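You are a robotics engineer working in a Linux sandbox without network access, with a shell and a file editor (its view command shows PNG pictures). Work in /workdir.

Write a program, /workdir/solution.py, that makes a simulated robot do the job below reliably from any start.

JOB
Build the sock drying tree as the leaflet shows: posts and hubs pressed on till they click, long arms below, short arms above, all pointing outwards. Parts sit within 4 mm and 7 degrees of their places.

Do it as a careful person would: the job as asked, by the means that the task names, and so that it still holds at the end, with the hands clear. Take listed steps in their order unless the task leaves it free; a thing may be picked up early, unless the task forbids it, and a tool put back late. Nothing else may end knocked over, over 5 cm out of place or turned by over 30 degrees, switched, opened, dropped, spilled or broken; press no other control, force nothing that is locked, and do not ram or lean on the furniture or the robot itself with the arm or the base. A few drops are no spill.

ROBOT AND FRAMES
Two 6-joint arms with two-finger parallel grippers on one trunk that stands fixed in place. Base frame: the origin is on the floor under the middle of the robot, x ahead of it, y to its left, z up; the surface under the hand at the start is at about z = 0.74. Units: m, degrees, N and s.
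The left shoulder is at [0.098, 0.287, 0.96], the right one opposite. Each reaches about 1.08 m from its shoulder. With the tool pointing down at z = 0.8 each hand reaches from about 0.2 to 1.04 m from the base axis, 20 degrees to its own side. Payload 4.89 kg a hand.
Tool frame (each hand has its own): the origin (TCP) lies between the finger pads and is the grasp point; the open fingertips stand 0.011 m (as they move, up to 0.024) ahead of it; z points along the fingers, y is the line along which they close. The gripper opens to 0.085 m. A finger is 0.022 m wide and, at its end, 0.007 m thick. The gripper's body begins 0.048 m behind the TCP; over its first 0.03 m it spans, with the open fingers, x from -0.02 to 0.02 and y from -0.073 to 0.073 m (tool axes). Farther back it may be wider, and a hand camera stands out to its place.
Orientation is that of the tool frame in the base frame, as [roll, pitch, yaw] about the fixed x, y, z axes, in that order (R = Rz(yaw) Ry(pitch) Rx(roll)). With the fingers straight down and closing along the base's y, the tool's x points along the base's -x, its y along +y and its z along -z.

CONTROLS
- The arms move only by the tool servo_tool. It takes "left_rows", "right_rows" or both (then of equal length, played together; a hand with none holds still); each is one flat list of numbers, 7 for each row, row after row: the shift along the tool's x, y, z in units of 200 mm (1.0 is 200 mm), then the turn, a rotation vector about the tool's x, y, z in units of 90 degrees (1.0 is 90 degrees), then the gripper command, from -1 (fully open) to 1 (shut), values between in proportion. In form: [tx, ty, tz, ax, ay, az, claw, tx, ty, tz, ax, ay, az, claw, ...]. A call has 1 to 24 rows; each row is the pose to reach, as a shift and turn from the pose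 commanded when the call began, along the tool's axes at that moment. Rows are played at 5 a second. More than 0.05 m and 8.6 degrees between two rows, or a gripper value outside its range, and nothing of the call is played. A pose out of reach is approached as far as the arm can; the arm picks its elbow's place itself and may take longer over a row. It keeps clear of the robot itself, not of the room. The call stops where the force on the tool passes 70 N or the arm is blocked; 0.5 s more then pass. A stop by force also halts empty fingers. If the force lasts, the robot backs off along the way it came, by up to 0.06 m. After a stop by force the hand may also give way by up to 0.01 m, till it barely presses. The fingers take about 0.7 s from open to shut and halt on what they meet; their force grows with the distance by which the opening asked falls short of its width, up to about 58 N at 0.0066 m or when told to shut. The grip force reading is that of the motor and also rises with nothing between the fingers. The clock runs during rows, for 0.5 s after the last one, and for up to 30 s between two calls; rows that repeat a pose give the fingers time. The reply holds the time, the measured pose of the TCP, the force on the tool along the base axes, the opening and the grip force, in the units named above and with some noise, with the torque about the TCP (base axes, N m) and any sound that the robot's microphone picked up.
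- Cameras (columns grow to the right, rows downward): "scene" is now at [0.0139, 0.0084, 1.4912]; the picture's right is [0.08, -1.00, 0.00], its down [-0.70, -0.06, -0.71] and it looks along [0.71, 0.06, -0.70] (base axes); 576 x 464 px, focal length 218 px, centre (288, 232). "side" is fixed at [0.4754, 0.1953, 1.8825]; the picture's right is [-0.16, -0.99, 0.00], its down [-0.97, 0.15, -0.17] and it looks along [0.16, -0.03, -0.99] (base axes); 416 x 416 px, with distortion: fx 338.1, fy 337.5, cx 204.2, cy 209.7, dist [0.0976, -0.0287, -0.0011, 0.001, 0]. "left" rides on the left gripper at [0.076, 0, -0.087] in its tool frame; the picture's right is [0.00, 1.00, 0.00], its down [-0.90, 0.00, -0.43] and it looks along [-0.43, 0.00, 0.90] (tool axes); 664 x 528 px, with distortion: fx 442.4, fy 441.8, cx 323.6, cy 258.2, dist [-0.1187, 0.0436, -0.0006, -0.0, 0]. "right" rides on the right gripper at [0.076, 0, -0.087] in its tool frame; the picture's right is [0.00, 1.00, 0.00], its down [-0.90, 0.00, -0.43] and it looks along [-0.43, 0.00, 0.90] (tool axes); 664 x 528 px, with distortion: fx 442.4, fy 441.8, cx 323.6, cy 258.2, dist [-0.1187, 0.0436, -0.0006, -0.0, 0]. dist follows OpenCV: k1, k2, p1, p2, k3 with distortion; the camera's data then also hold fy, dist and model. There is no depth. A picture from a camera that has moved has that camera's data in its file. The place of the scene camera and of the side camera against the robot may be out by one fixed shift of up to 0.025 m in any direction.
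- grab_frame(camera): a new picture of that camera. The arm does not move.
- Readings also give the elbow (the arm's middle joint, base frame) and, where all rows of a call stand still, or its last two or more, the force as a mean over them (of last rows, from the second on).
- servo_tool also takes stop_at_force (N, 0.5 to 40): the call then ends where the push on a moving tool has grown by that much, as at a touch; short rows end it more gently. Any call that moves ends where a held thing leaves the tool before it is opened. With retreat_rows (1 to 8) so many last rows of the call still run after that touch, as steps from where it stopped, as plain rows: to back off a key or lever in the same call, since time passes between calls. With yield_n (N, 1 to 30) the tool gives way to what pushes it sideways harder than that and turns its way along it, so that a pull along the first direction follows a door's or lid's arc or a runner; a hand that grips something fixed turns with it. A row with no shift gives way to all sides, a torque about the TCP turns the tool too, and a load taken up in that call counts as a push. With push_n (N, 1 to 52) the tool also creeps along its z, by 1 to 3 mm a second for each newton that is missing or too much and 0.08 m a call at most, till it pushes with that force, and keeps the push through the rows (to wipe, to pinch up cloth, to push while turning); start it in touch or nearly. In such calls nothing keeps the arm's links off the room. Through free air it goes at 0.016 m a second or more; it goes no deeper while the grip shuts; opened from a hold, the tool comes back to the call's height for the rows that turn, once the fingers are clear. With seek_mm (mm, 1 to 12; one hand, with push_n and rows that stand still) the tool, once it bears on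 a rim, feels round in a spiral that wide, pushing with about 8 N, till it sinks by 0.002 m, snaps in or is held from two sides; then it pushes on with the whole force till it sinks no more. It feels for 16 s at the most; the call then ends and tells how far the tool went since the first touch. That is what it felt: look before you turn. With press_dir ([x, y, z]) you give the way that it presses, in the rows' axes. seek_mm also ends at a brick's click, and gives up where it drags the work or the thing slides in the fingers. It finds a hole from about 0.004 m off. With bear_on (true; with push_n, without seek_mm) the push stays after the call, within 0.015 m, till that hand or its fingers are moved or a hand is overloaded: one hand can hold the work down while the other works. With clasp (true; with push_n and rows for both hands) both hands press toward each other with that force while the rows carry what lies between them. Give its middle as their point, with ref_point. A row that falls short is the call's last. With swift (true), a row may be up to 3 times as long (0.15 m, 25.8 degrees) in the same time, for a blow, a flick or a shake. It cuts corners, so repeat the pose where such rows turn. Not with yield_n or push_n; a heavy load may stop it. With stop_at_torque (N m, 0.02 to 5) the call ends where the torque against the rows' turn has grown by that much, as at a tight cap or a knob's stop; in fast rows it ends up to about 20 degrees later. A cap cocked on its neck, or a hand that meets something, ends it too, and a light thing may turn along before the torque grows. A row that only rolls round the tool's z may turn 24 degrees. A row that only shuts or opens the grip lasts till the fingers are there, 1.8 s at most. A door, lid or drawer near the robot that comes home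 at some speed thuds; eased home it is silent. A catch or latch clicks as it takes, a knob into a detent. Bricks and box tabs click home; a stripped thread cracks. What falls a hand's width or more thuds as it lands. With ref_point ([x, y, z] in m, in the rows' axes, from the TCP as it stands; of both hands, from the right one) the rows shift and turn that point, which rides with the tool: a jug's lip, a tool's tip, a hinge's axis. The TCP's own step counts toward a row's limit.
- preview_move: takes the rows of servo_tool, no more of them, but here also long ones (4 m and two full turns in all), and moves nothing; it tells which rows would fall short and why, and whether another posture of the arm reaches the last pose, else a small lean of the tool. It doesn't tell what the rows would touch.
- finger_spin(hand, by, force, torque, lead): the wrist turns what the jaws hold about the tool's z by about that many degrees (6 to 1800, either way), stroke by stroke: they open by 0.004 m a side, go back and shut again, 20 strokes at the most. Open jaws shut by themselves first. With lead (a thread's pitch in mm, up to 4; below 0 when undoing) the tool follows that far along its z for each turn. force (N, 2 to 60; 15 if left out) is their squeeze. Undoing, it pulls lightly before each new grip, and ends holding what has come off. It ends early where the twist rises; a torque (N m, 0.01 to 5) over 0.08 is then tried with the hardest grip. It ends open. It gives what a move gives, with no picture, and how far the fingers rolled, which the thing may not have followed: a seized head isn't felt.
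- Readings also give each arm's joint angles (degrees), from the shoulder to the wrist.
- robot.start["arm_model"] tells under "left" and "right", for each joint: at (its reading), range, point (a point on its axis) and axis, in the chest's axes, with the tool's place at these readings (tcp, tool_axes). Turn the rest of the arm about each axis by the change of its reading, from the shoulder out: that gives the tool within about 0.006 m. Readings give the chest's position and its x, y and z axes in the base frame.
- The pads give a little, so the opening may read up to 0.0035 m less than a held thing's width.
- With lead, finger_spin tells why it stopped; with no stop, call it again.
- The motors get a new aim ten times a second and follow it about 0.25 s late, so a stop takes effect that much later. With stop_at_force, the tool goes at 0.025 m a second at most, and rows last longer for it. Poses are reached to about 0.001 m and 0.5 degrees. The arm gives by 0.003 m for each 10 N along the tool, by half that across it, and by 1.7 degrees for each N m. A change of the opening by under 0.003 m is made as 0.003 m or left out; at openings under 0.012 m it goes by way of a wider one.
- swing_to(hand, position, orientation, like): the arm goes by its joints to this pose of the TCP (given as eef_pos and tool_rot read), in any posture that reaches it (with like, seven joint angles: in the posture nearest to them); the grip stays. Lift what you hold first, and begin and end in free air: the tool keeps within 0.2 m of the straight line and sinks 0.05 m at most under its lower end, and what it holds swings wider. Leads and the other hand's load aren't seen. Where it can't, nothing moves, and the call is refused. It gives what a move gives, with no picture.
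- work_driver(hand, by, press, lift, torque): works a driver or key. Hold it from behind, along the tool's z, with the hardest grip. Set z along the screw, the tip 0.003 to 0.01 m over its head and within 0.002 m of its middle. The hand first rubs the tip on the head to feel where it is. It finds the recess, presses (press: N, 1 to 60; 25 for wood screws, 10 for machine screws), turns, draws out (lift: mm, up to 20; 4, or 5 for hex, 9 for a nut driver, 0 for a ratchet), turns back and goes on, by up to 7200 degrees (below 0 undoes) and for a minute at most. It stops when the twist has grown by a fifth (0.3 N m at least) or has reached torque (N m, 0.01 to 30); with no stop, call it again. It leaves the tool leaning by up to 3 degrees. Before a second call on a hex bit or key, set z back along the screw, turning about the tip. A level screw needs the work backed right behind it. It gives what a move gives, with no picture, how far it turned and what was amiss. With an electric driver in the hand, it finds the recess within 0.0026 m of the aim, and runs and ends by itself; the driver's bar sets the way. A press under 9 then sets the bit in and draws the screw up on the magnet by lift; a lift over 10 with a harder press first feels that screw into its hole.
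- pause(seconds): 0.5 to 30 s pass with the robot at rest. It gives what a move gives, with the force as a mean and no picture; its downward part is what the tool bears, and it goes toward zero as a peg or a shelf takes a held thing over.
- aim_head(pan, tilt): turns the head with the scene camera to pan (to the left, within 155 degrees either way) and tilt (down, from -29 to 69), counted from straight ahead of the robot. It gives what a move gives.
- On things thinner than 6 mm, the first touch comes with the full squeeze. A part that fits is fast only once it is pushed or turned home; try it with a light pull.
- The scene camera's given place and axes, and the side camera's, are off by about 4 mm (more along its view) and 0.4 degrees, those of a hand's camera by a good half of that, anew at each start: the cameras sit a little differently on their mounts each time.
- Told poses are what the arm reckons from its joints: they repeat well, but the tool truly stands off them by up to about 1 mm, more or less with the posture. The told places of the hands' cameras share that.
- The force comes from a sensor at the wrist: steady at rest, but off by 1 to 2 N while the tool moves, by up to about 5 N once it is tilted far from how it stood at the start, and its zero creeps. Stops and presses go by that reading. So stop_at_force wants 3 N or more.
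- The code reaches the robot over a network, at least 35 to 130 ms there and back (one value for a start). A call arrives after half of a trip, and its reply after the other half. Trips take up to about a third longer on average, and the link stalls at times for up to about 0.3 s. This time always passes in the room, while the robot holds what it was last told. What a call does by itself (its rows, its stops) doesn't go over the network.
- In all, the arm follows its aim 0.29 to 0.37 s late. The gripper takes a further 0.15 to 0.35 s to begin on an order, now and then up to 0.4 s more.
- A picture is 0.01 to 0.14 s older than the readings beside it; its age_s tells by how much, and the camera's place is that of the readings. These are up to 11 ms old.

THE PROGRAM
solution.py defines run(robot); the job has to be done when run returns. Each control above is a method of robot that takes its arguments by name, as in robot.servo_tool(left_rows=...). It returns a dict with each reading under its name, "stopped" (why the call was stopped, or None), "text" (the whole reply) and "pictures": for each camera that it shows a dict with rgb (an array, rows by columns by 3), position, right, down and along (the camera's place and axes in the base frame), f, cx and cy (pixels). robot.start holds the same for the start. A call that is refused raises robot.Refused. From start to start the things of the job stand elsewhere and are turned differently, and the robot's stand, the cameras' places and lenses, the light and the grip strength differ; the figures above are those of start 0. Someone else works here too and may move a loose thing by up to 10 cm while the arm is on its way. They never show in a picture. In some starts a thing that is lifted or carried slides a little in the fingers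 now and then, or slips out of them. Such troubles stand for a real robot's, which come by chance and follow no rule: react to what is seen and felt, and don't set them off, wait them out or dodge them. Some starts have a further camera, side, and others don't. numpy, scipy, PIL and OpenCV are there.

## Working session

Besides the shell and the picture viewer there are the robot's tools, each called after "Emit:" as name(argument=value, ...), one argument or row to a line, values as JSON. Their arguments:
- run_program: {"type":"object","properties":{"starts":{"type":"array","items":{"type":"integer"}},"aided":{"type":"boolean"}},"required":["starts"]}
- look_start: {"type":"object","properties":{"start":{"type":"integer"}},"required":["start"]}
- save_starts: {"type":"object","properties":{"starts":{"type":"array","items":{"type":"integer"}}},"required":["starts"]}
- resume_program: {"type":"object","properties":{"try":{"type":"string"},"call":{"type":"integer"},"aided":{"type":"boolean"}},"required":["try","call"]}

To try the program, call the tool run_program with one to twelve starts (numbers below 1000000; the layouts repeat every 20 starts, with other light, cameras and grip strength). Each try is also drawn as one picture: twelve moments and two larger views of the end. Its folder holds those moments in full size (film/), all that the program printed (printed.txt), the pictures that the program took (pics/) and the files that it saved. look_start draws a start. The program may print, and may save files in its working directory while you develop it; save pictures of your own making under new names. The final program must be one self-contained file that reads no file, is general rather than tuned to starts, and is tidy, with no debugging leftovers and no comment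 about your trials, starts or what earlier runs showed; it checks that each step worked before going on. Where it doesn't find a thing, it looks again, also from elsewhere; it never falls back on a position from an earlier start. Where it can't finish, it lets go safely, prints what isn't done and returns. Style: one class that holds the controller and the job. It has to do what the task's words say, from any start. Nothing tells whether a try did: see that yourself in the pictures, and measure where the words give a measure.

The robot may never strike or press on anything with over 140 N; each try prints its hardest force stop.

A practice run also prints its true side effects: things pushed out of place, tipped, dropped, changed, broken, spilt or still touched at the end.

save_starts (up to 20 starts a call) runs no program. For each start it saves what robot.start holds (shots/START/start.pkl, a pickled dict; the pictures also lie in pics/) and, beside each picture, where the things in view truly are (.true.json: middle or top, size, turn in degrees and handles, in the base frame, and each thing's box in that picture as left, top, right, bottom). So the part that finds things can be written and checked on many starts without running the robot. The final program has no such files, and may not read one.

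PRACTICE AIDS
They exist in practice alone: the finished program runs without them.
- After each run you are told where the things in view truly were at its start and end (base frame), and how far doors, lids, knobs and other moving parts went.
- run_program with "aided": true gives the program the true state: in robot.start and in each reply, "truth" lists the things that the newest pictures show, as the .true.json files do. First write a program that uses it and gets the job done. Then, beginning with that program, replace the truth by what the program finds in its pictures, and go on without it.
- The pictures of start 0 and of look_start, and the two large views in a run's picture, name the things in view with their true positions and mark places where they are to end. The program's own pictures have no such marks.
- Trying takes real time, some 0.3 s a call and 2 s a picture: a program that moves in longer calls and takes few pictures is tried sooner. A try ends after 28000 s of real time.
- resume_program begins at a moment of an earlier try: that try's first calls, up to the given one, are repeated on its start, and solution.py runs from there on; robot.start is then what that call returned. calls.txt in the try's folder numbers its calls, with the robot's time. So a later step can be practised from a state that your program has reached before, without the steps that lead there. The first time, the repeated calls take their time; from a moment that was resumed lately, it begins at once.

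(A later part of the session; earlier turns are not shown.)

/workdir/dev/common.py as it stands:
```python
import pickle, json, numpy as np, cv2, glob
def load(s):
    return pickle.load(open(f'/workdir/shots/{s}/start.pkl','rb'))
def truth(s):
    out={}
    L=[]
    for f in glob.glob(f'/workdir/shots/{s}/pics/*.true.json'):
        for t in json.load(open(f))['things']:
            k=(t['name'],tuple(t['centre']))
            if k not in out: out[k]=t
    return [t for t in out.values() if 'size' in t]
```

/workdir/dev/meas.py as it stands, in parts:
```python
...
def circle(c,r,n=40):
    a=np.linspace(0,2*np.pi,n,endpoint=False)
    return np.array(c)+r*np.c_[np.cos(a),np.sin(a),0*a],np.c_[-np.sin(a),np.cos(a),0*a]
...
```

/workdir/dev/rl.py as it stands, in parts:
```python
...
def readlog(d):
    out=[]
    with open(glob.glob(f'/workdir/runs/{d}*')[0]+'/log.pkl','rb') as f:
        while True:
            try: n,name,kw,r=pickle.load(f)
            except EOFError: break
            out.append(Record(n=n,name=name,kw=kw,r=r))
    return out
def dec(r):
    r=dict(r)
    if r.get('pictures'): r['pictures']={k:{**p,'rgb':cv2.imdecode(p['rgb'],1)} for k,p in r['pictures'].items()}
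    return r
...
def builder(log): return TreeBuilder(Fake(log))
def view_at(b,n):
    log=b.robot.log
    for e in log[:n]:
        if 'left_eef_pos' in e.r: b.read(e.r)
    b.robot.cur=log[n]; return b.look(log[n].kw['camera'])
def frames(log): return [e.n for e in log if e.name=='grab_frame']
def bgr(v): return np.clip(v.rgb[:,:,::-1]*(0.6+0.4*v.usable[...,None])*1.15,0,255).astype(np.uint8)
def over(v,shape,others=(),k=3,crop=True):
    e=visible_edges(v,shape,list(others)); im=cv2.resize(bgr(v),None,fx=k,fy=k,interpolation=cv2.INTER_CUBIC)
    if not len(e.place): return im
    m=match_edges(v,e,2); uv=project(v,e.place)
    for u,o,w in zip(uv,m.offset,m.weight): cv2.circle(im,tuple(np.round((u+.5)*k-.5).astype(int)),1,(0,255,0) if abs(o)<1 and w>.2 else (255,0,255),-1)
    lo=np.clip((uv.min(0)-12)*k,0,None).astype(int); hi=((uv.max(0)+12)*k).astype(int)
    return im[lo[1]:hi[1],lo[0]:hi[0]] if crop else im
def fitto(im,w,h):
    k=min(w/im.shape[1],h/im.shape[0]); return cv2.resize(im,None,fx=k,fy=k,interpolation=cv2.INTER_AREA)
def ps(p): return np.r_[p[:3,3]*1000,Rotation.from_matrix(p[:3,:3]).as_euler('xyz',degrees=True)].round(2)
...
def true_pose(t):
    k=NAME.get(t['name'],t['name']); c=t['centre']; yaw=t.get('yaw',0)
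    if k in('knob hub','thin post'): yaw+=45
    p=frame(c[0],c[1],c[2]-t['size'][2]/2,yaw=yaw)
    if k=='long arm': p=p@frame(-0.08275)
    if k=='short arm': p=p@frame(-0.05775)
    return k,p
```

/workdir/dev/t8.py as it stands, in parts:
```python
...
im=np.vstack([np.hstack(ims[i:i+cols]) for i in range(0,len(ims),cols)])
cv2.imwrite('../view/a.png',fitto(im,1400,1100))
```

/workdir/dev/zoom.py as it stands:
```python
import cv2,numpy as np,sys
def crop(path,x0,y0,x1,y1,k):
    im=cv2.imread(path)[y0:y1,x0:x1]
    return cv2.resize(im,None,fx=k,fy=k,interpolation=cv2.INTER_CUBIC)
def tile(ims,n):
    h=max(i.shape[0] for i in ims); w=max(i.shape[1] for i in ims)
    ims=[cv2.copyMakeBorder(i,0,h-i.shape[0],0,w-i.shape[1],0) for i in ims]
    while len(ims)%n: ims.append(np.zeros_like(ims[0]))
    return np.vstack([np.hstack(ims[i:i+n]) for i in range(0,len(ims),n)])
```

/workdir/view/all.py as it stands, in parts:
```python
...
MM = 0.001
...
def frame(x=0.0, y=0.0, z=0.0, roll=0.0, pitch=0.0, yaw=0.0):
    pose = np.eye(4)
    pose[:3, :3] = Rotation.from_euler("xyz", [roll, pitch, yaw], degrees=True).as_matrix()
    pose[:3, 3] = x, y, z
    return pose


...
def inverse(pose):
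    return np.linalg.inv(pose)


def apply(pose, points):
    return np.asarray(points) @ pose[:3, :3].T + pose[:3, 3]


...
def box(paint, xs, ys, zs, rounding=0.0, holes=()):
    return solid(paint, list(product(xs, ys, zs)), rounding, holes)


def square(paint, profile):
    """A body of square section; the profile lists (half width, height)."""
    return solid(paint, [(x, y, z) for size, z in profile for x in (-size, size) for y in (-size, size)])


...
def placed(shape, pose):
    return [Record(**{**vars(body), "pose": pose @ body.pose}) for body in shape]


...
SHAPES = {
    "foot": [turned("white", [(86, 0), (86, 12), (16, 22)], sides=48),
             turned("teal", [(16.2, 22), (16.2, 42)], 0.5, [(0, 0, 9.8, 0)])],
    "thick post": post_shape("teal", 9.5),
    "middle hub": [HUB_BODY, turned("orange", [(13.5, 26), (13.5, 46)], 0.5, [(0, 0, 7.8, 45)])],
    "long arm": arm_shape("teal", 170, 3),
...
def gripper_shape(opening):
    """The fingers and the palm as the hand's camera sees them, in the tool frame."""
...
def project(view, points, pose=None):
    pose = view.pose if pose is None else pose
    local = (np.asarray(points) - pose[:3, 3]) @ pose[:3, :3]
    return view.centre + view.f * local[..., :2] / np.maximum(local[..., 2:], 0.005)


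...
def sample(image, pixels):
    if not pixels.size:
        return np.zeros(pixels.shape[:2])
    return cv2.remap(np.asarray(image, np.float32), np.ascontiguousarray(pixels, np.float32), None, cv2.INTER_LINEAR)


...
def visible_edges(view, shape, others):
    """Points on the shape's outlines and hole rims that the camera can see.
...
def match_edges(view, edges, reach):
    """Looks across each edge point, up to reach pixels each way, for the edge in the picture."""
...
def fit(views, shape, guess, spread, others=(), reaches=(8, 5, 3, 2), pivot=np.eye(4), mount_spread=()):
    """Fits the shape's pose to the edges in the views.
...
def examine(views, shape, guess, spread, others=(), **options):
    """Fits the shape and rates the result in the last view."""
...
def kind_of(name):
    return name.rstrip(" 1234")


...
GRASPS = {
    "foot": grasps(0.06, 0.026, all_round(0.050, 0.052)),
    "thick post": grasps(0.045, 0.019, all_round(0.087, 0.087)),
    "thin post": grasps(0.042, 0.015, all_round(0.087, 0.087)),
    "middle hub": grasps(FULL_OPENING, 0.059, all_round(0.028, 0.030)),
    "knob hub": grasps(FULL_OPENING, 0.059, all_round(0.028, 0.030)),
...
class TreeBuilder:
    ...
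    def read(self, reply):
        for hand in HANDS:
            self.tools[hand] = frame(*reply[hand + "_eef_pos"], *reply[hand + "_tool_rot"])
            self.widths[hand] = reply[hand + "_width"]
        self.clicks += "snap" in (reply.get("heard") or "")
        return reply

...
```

View /workdir/view/a.png

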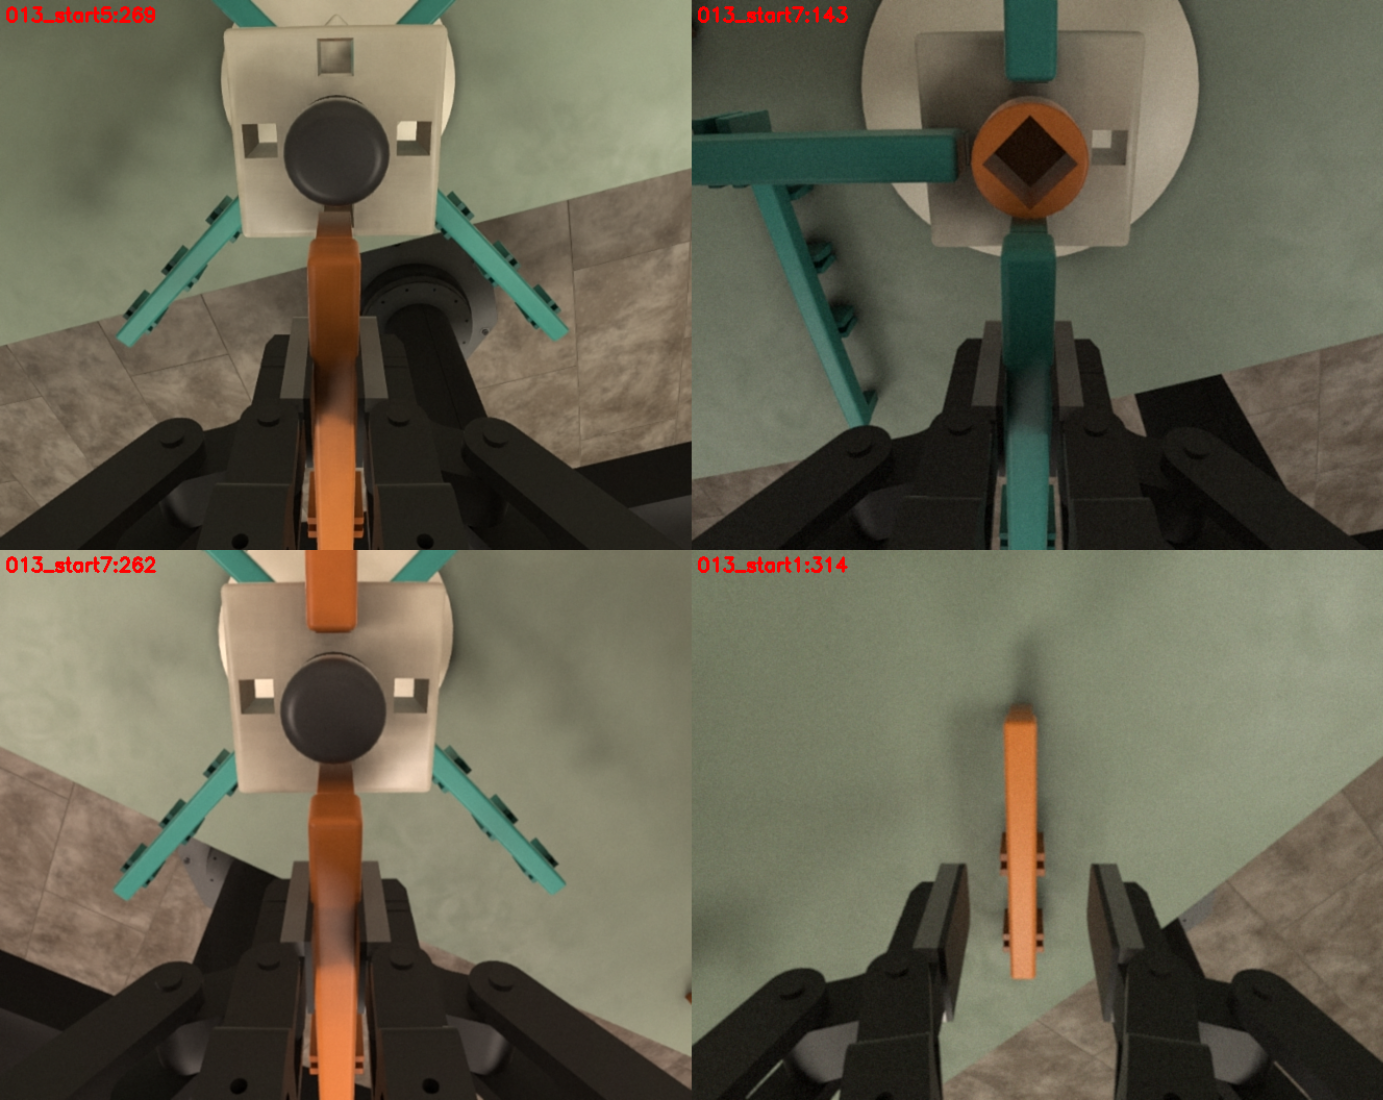

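```bash
cd /workdir/dev; grep -h "load short\|pick.*short" ../runs/013_start7/dev.txt | cut -c1-100; cat > t10.py <<'E'
from rl import *
import sys
ims=[]
for a in sys.argv[1:]:
    d,n=a.split(':'); L=readlog(d); p=dec(L[int(n)].r)['pictures']; im=list(p.values())[0]['rgb'][190:528,270:380,::-1].copy()
    im=cv2.resize(im,None,fx=3,fy=3,interpolation=cv2.INTER_CUBIC); im=np.clip(im*1.4,0,255).astype(np.uint8)
    for y in range(0,im.shape[0],60): im[y,:25]=255; im[y,-25:]=255
    cv2.putText(im,a[4:],(5,20),0,0.6,(0,0,255),2); ims.append(im)
cv2.imwrite('../view/a.png',np.hstack(ims))
E
python t10.py 013_start2:105 013_start2:124 013_start7:241 013_start7:262
```

```text
[223 t=481.4] pick right short arm 1 0
  [235] load short arm 1 [0.5, 0.1, 0.2, 0.0, 0.5, 0.1] sc 0.81 f 0.88 v 0.75 
  [237] load short arm 1 [-0.0, 0.1, 0.1, 0.1, 0.4, 0.1] sc 0.80 f 0.80 v 0.75 
[243 t=522.6] pick left short arm 4 0
  [258] load short arm 4 [-0.9, -0.0, 0.4, -0.1, 0.3, -0.3] sc 0.56 f 0.60 v 0.74 
  [260] load short arm 4 [-1.5, -0.0, 0.3, -0.0, -0.1, -0.3] sc 0.53 f 0.66 v 0.74 
  [262] load short arm 4 [-0.6, 0.0, 0.2, -0.0, 0.2, -0.0] sc 0.55 f 0.67 v 0.74 Traceback (most recent call last):
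  File "/workdir/dev/t10.py", line 5, in <module>
    d,n=a.split(':'); L=readlog(d); p=dec(L[int(n)].r)['pictures']; im=list(p.values())[0]['rgb'][190:528,270:380,::-1].copy()
                                                                       ~~~~~~~~~~~~~~~~^^^
IndexError: list index out of range
```

View /workdir/view/a.png

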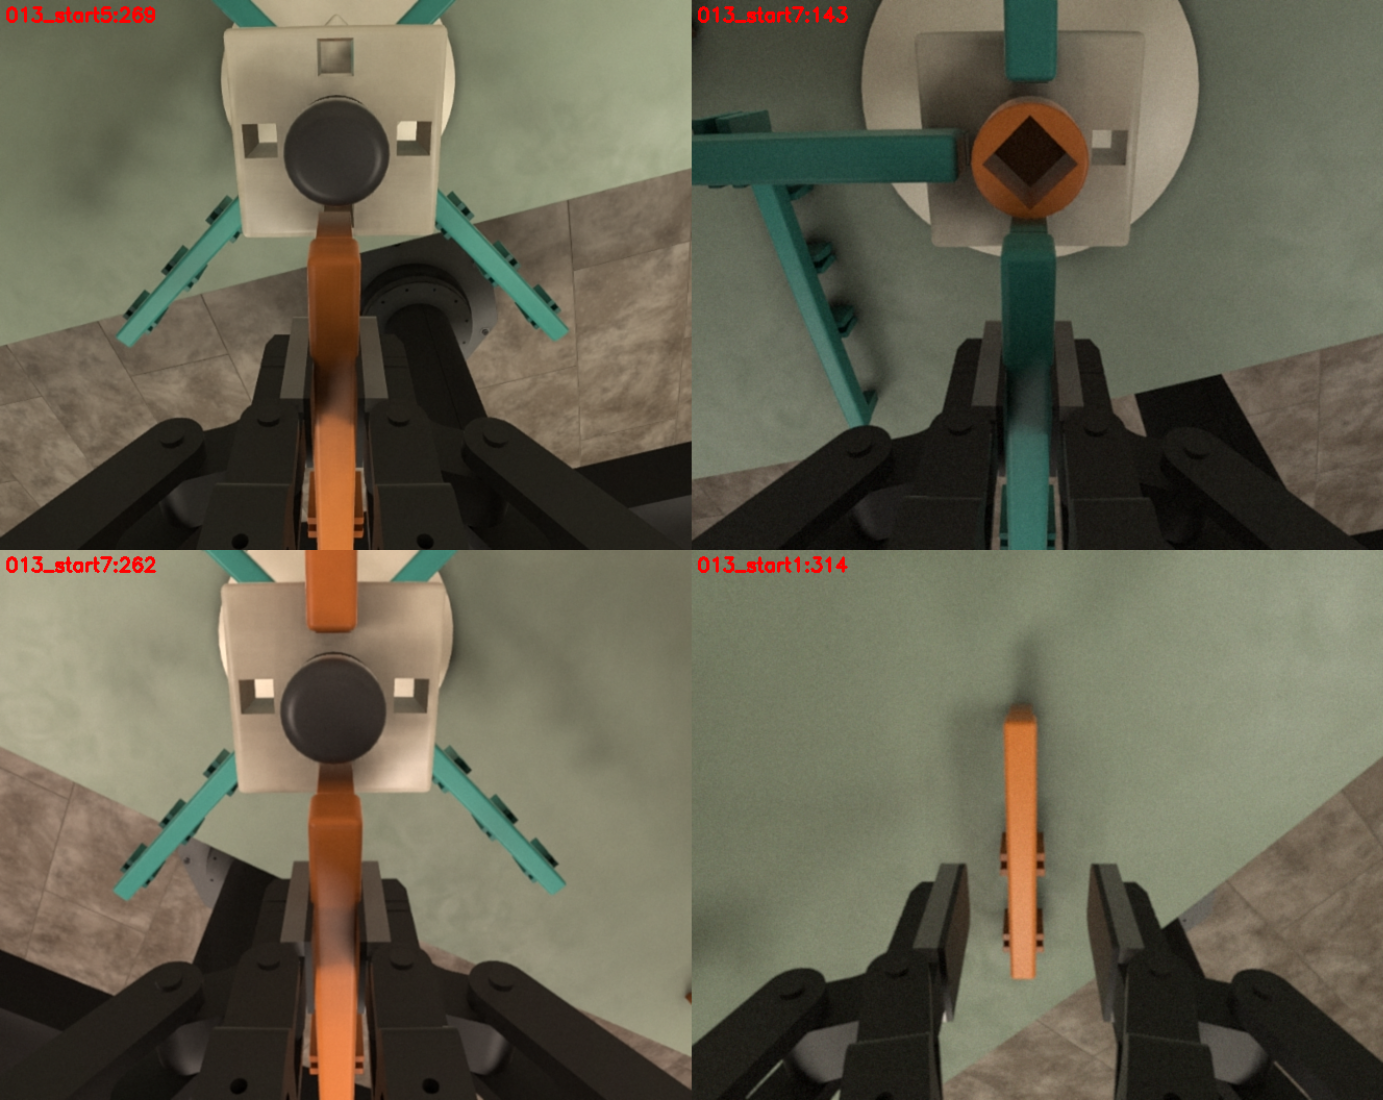

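```bash
cd /workdir/dev; python t10.py 013_start2:105 013_start2:124 013_start7:143 013_start7:262 && python -c "
import cv2; im=cv2.imread('../view/a.png'); cv2.imwrite('../view/a.png', cv2.resize(im,None,fx=.8,fy=.8,interpolation=cv2.INTER_AREA))"
```

```text
(no output)
```

View /workdir/view/a.png

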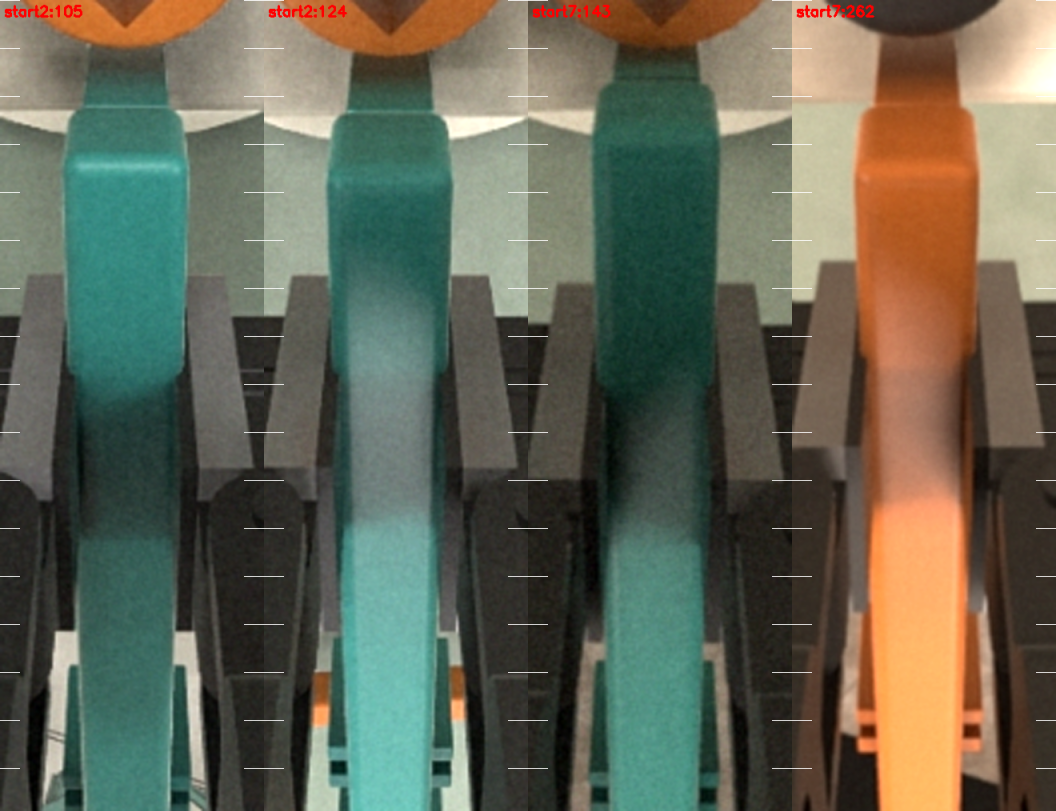

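```bash
cd /workdir/dev; cat >> rl.py <<'E'
import re
def devlines(d): return open(glob.glob(f'/workdir/runs/{d}*')[0]+'/dev.txt').read().split('\n')
def seats_of(d,L):
    out={}
    for l in devlines(d):
        m=re.match(r'\s*\[(\d+)\] calibrate .*\[([^\[]*)\]\s*$',l)
        if m:
            v=eval(m[2]); out[L[int(m[1])].kw['camera']]=frame(*np.array(v[:3])*MM,*v[3:])
    return out
def events(d,what):
    out=[]
    for l in devlines(d):
        m=re.match(r'\s*\[(\d+)\] '+what+r' ([a-z ]+\d?) \[([^\]]*)\] sc (\S+) f (\S+)',l)
        if m: v=eval(m[3]); out.append(Record(n=int(m[1]),name=m[2].strip(),pose=frame(*np.array(v[:3])*MM,*v[3:]),v=v,sc=float(m[4]),f=float(m[5])))
    return out
E
cat > t11.py <<'E'
from rl import *
ims=[]
for d,ns in (('013_start2',(105,124)),('013_start7',(237,262))):
    L=readlog(d); b=builder(L); b.seats=seats_of(d,L)
    for e in events(d,'load'):
        if e.n not in ns: continue
        v=view_at(b,e.n); h=L[e.n].kw['camera']; tool=b.tools[h]; kind=kind_of(e.name); shape=SHAPES[kind]
        g0=inverse(GRASPS[kind].tools[0]); others=placed(gripper_shape(b.widths[h]+0.001),tool); v.usable=v.framed
        print(d,e.n,e.name); best=None
        for p in (-2,0,2,4,6,8):
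            g=frame(z=.007)@frame(pitch=p)@frame(z=-.007)@g0
            r=examine([v],shape,tool@g,(2,.5,2,.3,3,.3),others,reaches=(6,4,3,2,2),pivot=inverse(g))
            print('  ',p,ps(inverse(tool)@r.pose@inverse(g0)).round(1),round(r.found,2),round(r.score,2),round(r.halo,2))
            if best is None or r.found>best.found: best=r
        ims.append(fitto(over(v,placed(shape,best.pose),others,k=3),330,1000))
H=max(i.shape[0] for i in ims)
cv2.imwrite('../view/a.png',np.hstack([np.pad(i,((0,H-i.shape[0]),(0,0),(0,0))) for i in ims]))
E
python t11.py
```

```text
013_start2 105 long arm 1
   -2 [-0.6  0.5  1.4  0.1 -1.1  0.2] 0.81 0.78 -0.17
   0 [-0.6  0.5  1.2  0.1 -0.9  0.2] 0.8 0.78 -0.19
   2 [-1.1  0.5  1.3  0.1  0.6  0.2] 0.78 0.78 -0.16
   4 [-1.2  0.5  1.2  0.1  1.   0.2] 0.78 0.78 -0.15
   6 [-1.3  0.5  1.   0.1  1.6  0.2] 0.79 0.78 -0.14
   8 [-1.8  0.5  1.1  0.1  3.7  0.2] 0.67 0.77 -0.16
013_start2 124 long arm 4
   -2 [-1.   0.4  0.3  0.  -1.6  0.2] 0.7 0.61 -0.05
   0 [-2.6  0.4  1.6  0.   2.8  0.3] 0.8 0.62 -0.09
   2 [-2.6  0.4  1.4  0.   3.   0.3] 0.78 0.62 -0.1
   4 [-2.7  0.4  1.4  0.   3.5  0.3] 0.8 0.62 -0.09
   6 [-3.1  0.4  1.5  0.   4.9  0.3] 0.81 0.62 -0.08
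   8 [-3.1  0.4  1.2 -0.   5.   0.3] 0.81 0.62 -0.08
013_start7 237 short arm 1
   -2 [-0.3  0.1  0.2  0.   0.3  0.1] 0.81 0.8 -0.12
   0 [-0.5  0.1  0.2  0.1  1.   0.1] 0.81 0.8 -0.1
   2 [-0.5  0.1  0.1  0.1  1.   0.1] 0.81 0.8 -0.11
   4 [-0.8  0.1  0.1  0.1  1.9  0.1] 0.8 0.79 -0.11
   6 [-1.4  0.1  0.6  0.1  3.4  0.1] 0.76 0.78 -0.14
   8 [-1.6  0.1  0.6  0.   4.4  0.1] 0.77 0.78 -0.14
013_start7 262 short arm 4
   -2 [-1.3 -0.1  0.2 -0.  -1.4 -0.2] 0.58 0.54 -0.08
   0 [-1.6 -0.1  1.3 -0.   1.9 -0.2] 0.69 0.55 -0.22
   2 [-1.6 -0.1  1.5 -0.   2.7 -0.2] 0.75 0.55 -0.23
   4 [-2.3 -0.1  1.4 -0.   3.1 -0.2] 0.8 0.55 -0.2
   6 [-2.2 -0.1  1.7 -0.   4.6 -0.2] 0.84 0.55 -0.19
   8 [-2.6 -0.1  1.9 -0.   6.2 -0.2] 0.81 0.55 -0.18
```

```bash
cd /workdir/dev; cat > t12.py <<'E'
from rl import *
d='013_start1'; L=readlog(d); b=builder(L); b.seats=seats_of(d,L)
e=[e for e in events(d,'sight') if 'long' in e.name][3]
v=view_at(b,e.n); 
def draw(v,pose,pts,k=6):
    im=cv2.resize(bgr(v),None,fx=k,fy=k,interpolation=cv2.INTER_CUBIC); uv=project(v,apply(pose,np.array(pts)*MM))
    for u in uv: cv2.circle(im,tuple(np.round((u+.5)*k-.5).astype(int)),2,(0,0,255),-1)
    lo=((uv.min(0)-12)*k).astype(int); hi=((uv.max(0)+12)*k).astype(int); return im[lo[1]:hi[1],lo[0]:hi[0]]
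pts=[(x,y,22) for x in (62,66,70,74) for y in (-10,10)]+[(62,y,0) for y in (-10,10)]
a=draw(v,e.pose,pts,9)
pts=[(-4.5,y,z) for y in (-6,6) for z in (22,34)]+[(-4.5,y,4) for y in (-4.5,4.5)]+[(10,6,34)]
c=draw(v,e.pose,pts,9)
L=readlog('013_start4'); p=list(dec(L[36].r)['pictures'].values())[0]['rgb'][120:380,370:490,::-1]; p=cv2.resize(p,None,fx=3,fy=3,interpolation=cv2.INTER_CUBIC)
ims=[a,c,p]; H=max(i.shape[0] for i in ims)
cv2.imwrite('../view/a.png',np.hstack([np.pad(i,((0,H-i.shape[0]),(0,0),(0,0))) for i in ims])); print(H)
E
python t12.py
```

```text
780
```

View /workdir/view/a.png

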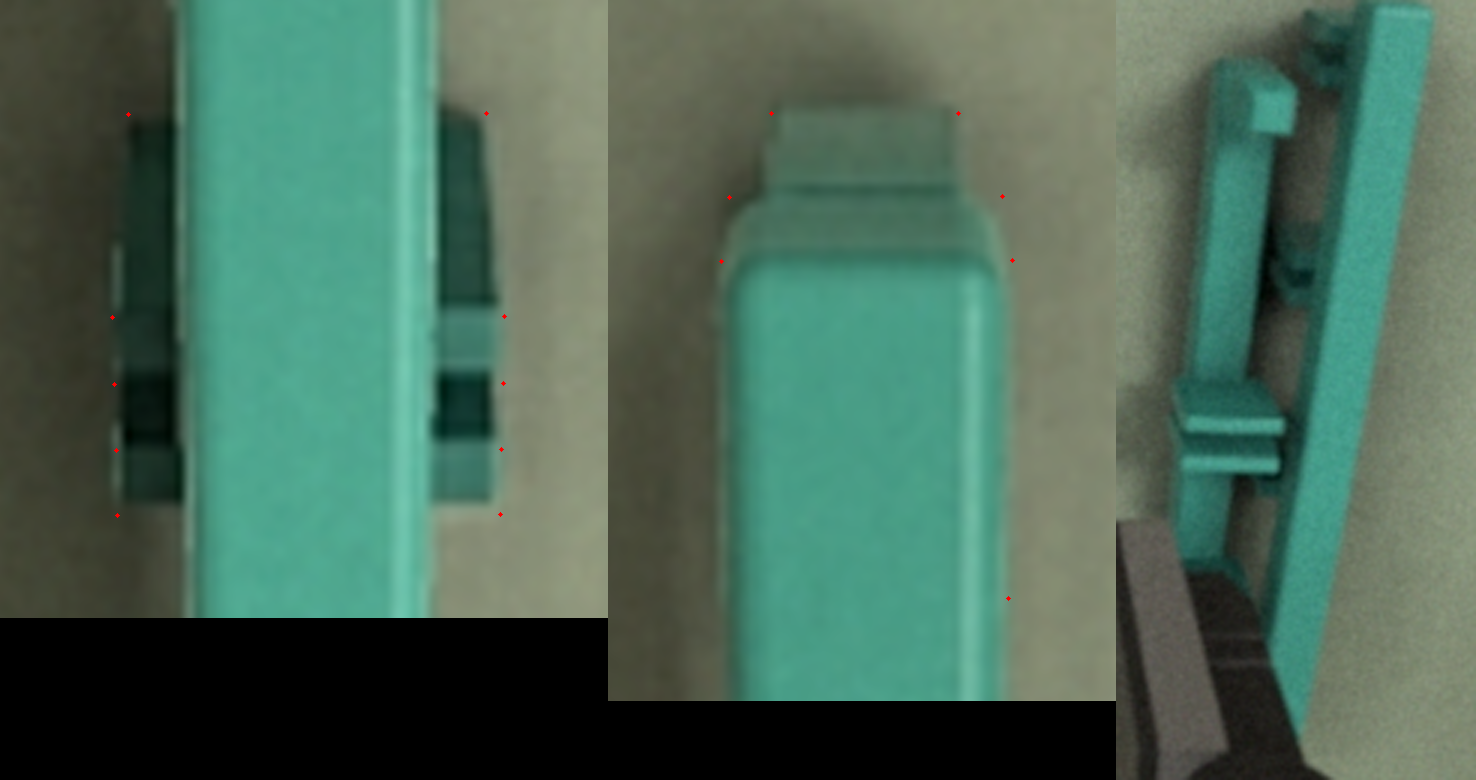

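```bash
cd /workdir/dev; cat > t13.py <<'E'
from rl import *
rows={}
for d in ('013_start1','013_start3','013_start5','013_start7'):
    L=readlog(d); b=builder(L); b.seats=seats_of(d,L); last=None
    for e in events(d,'sight'):
        if 'arm' not in e.name or e.n<70 or e.f<.8 or L[e.n].kw['camera'] not in b.seats: continue
        v=view_at(b,e.n); h=L[e.n].kw['camera']; ln=170 if 'long' in e.name else 120
        cam=apply(inverse(e.pose),v.pose[:3,3])*1000
        if cam[0]>0 or abs(cam[1])>10: continue
        def edge(x0,ys,z,sign=0,w=1.6):
            xs=x0+np.arange(-w-.3,w+.31,.05); pr=0
            for y in ys: pr=pr+sample(v.rgb,project(v,apply(e.pose,np.array([(x,y,z) for x in xs])*MM))[None])[0]
            g=(pr[12:]-pr[:-12]); s=np.linalg.norm(g,axis=1) if not sign else g.sum(1)*sign
            return xs[6:-6][s.argmax()]-x0
        a=ln-18-45*(2 if ln==170 else 1); Y=(-9,-8.3,8.3,9)
        r=[edge(a,Y,0),edge(a,Y,22,1),edge(a+4,Y,22,-1),edge(a+8,Y,22,1),edge(a+12,Y,22),edge(a+49,Y,22,-1),edge(a+53,Y,22,1),edge(-4.5,(-3,0,3),34),edge(-4.5,(-3,0,3),3),edge(ln,(-3,0,3),34)]
        rows.setdefault((ln,round(cam[2]/35)),[]).append(r)
print('bottom a a+4 a+8 a+12 b+4 b+8 crease peg end')
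for k,r in rows.items(): print(k,len(r),np.median(r,0).round(2),np.std(r,0).round(2))
E
python t13.py
```

```text
bottom a a+4 a+8 a+12 b+4 b+8 crease peg end
(170, 6) 15 [ 0.7  -0.5  -0.45 -0.55 -0.7  -0.6  -0.8   0.95  0.05 -1.25] [0.28 0.33 0.22 0.17 0.23 0.3  0.28 0.32 0.66 0.4 ]
(170, 5) 15 [ 0.65 -0.5  -0.5  -0.55 -0.75 -0.9  -1.15  0.55  0.05  0.1 ] [0.29 0.27 0.29 0.24 0.26 0.29 0.33 0.41 0.69 0.98]
(120, 6) 2 [ 0.53 -0.22 -0.35 -0.23 -0.55 -0.6  -0.32  0.75  0.3  -0.8 ] [0.18 0.03 0.2  0.02 0.3  0.25 0.02 0.35 0.25 0.  ]
(120, 5) 2 [ 0.7  -0.4  -0.45 -0.32 -0.62 -0.82 -0.92  0.85  0.15 -0.85] [0.35 0.   0.2  0.02 0.17 0.23 0.08 0.25 0.25 0.05]
```

```bash
cd /workdir/dev; cat > t14.py <<'E'
from rl import *
import pickle
data=[]
for d in ('013_start1','013_start3','013_start7'):
    L=readlog(d); b=builder(L); b.seats=seats_of(d,L)
    for n in frames(L):
        if not 20<n<200 or L[n].kw['camera'] not in b.seats: continue
        tr=[true_pose(t) for t in L[n].r.get('truth') or [] if 'arm' in t['name'] and abs(t['centre'][2]-.757)<.001]
        if not tr: continue
        v=view_at(b,n)
        for i,(k,p) in enumerate(tr):
            cam=apply(inverse(p),v.pose[:3,3])
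            if abs(cam[1])<0.07 or np.linalg.norm(cam-[.06,0,0])>.28: continue
            oth=[x for j,(k2,p2) in enumerate(tr) if j!=i for x in placed(SHAPES[k2],p2)]
            r=examine([v],SHAPES[k],p,(2,2,.3,.1,.1,1),oth,reaches=(4,3,2))
            if r.in_sight>.8 and r.found>.6: data.append((Record(**{**vars(v),'paints':{q:v.paints[q].astype(np.float16) for q in('teal','orange')},'rgb':v.rgb.astype(np.float16)}),k,r.pose,oth))
    print(d,len(data))
data=data[::max(1,len(data)//24)]
def shape(k,zb=22,rd=1.0,zc=22,zc0=0,zp=2,dx=0,dl=0,w=6):
    paint,ln,c=('teal',170,3) if k=='long arm' else ('orange',120,2); ln+=dl
    return [box(paint,(-4.5,ln),(-w,w),(zb,34),rd),square(paint,[(3.5,zp),(4.5,zp+2),(4.5,zb)])]+[box(paint,(ln-dl+dx-18-45*j,ln-dl+dx-6-45*j),(-10,10),(zc0,zc),.2) for j in range(c)]
def cost(**kw):
    out=[]
    for v,k,p,oth in data:
        v=Record(**{**vars(v),'rgb':v.rgb.astype(np.float32)})
        s=shape(k,**kw); r=fit([v],s,p,(2,2,.3,.1,.1,1),oth,reaches=(3,2)); e=visible_edges(v,placed(s,r.pose),oth); m=match_edges(v,e,2)
        out.append(np.mean(np.exp(-.5*((m.offset-r.halo)/.5)**2)*(m.weight>.2)))
    return np.mean(out)
cur=dict(zb=22,rd=1.0,zc=22,zc0=0,zp=2,dx=0,dl=0,w=6); print(len(data),cost(**cur))
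for it in range(2):
  for key,vals in dict(rd=(1,1.5,2),zb=(19,20,21,22,23),zc=(19,20,21,22),zp=(0,1,2),zc0=(0,1),dx=(-1,0,.5,1),dl=(-1,0,.5,1),w=(5.75,6,6.25)).items():
    cs=[cost(**{**cur,key:x}) for x in vals]; cur[key]=vals[int(np.argmax(cs))]
    if it: print(key,dict(zip(vals,np.round(cs,3).tolist())))
print(cur)
E
python t14.py
```

```text
013_start1 2
013_start3 4
013_start7 5
5 0.6092855352621772
rd {1: 0.723, 1.5: 0.698, 2: 0.599}
zb {19: 0.547, 20: 0.585, 21: 0.723, 22: 0.616, 23: 0.505}
zc {19: 0.708, 20: 0.712, 21: 0.723, 22: 0.711}
zp {0: 0.722, 1: 0.723, 2: 0.713}
zc0 {0: 0.723, 1: 0.679}
dx {-1: 0.646, 0: 0.723, 0.5: 0.684, 1: 0.654}
dl {-1: 0.716, 0: 0.723, 0.5: 0.718, 1: 0.716}
w {5.75: 0.687, 6: 0.723, 6.25: 0.663}
{'zb': 21, 'rd': 1, 'zc': 21, 'zc0': 0, 'zp': 1, 'dx': 0, 'dl': 0, 'w': 6}
```

```bash
cd /workdir/dev; sed -i "s/for d in ('013_start1','013_start3','013_start7')/for d in ('013_start1','013_start3','013_start7','013_start5','013_start6','012_start4')/; s/if not 20<n<200 or L\[n\].kw\['camera'\] not in b.seats: continue/if not 20<n<260: continue/; s/>.28: continue/>.33: continue/; s/r.in_sight>.8/r.in_sight>.6/; s/(2,2,.3,.1,.1,1)/(2,2,1,.2,.2,1)/g; s/def shape(k,zb=22/def shape(k,zt=34,zb=22/; s/(zb,34)/(zb,zt)/; s/cur=dict(zb=22,rd=1.0,zc=22,zc0=0,zp=2/cur=dict(zt=34,zb=21,rd=1.0,zc=21,zc0=0,zp=1/; s/dict(rd=(1,1.5,2),zb=(19,20,21,22,23),zc=(19,20,21,22)/dict(zt=(33,33.5,34,34.5),rd=(.8,1,1.25,1.5),zb=(20,20.5,21,21.5,22),zc=(20,21,22)/" t14.py; python t14.py; python -c "
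from rl import *
print([ (t['name'],t['size']) for t in truth(3)] if False else '')" 2>/dev/null
```

```text
013_start1 10
013_start3 13
013_start7 19
013_start5 27
013_start6 27
012_start4 32
32 0.7385440913271564
zt {33: 0.693, 33.5: 0.74, 34: 0.745, 34.5: 0.705}
rd {0.8: 0.733, 1: 0.745, 1.25: 0.739, 1.5: 0.716}
zb {20: 0.644, 20.5: 0.721, 21: 0.745, 21.5: 0.702, 22: 0.631}
zc {20: 0.733, 21: 0.745, 22: 0.74}
zp {0: 0.745, 1: 0.739, 2: 0.731}
zc0 {0: 0.745, 1: 0.724}
dx {-1: 0.685, 0: 0.745, 0.5: 0.734, 1: 0.702}
dl {-1: 0.736, 0: 0.745, 0.5: 0.735, 1: 0.731}
w {5.75: 0.706, 6: 0.745, 6.25: 0.676}
{'zt': 34, 'zb': 21, 'rd': 1, 'zc': 21, 'zc0': 0, 'zp': 0, 'dx': 0, 'dl': 0, 'w': 6}
```

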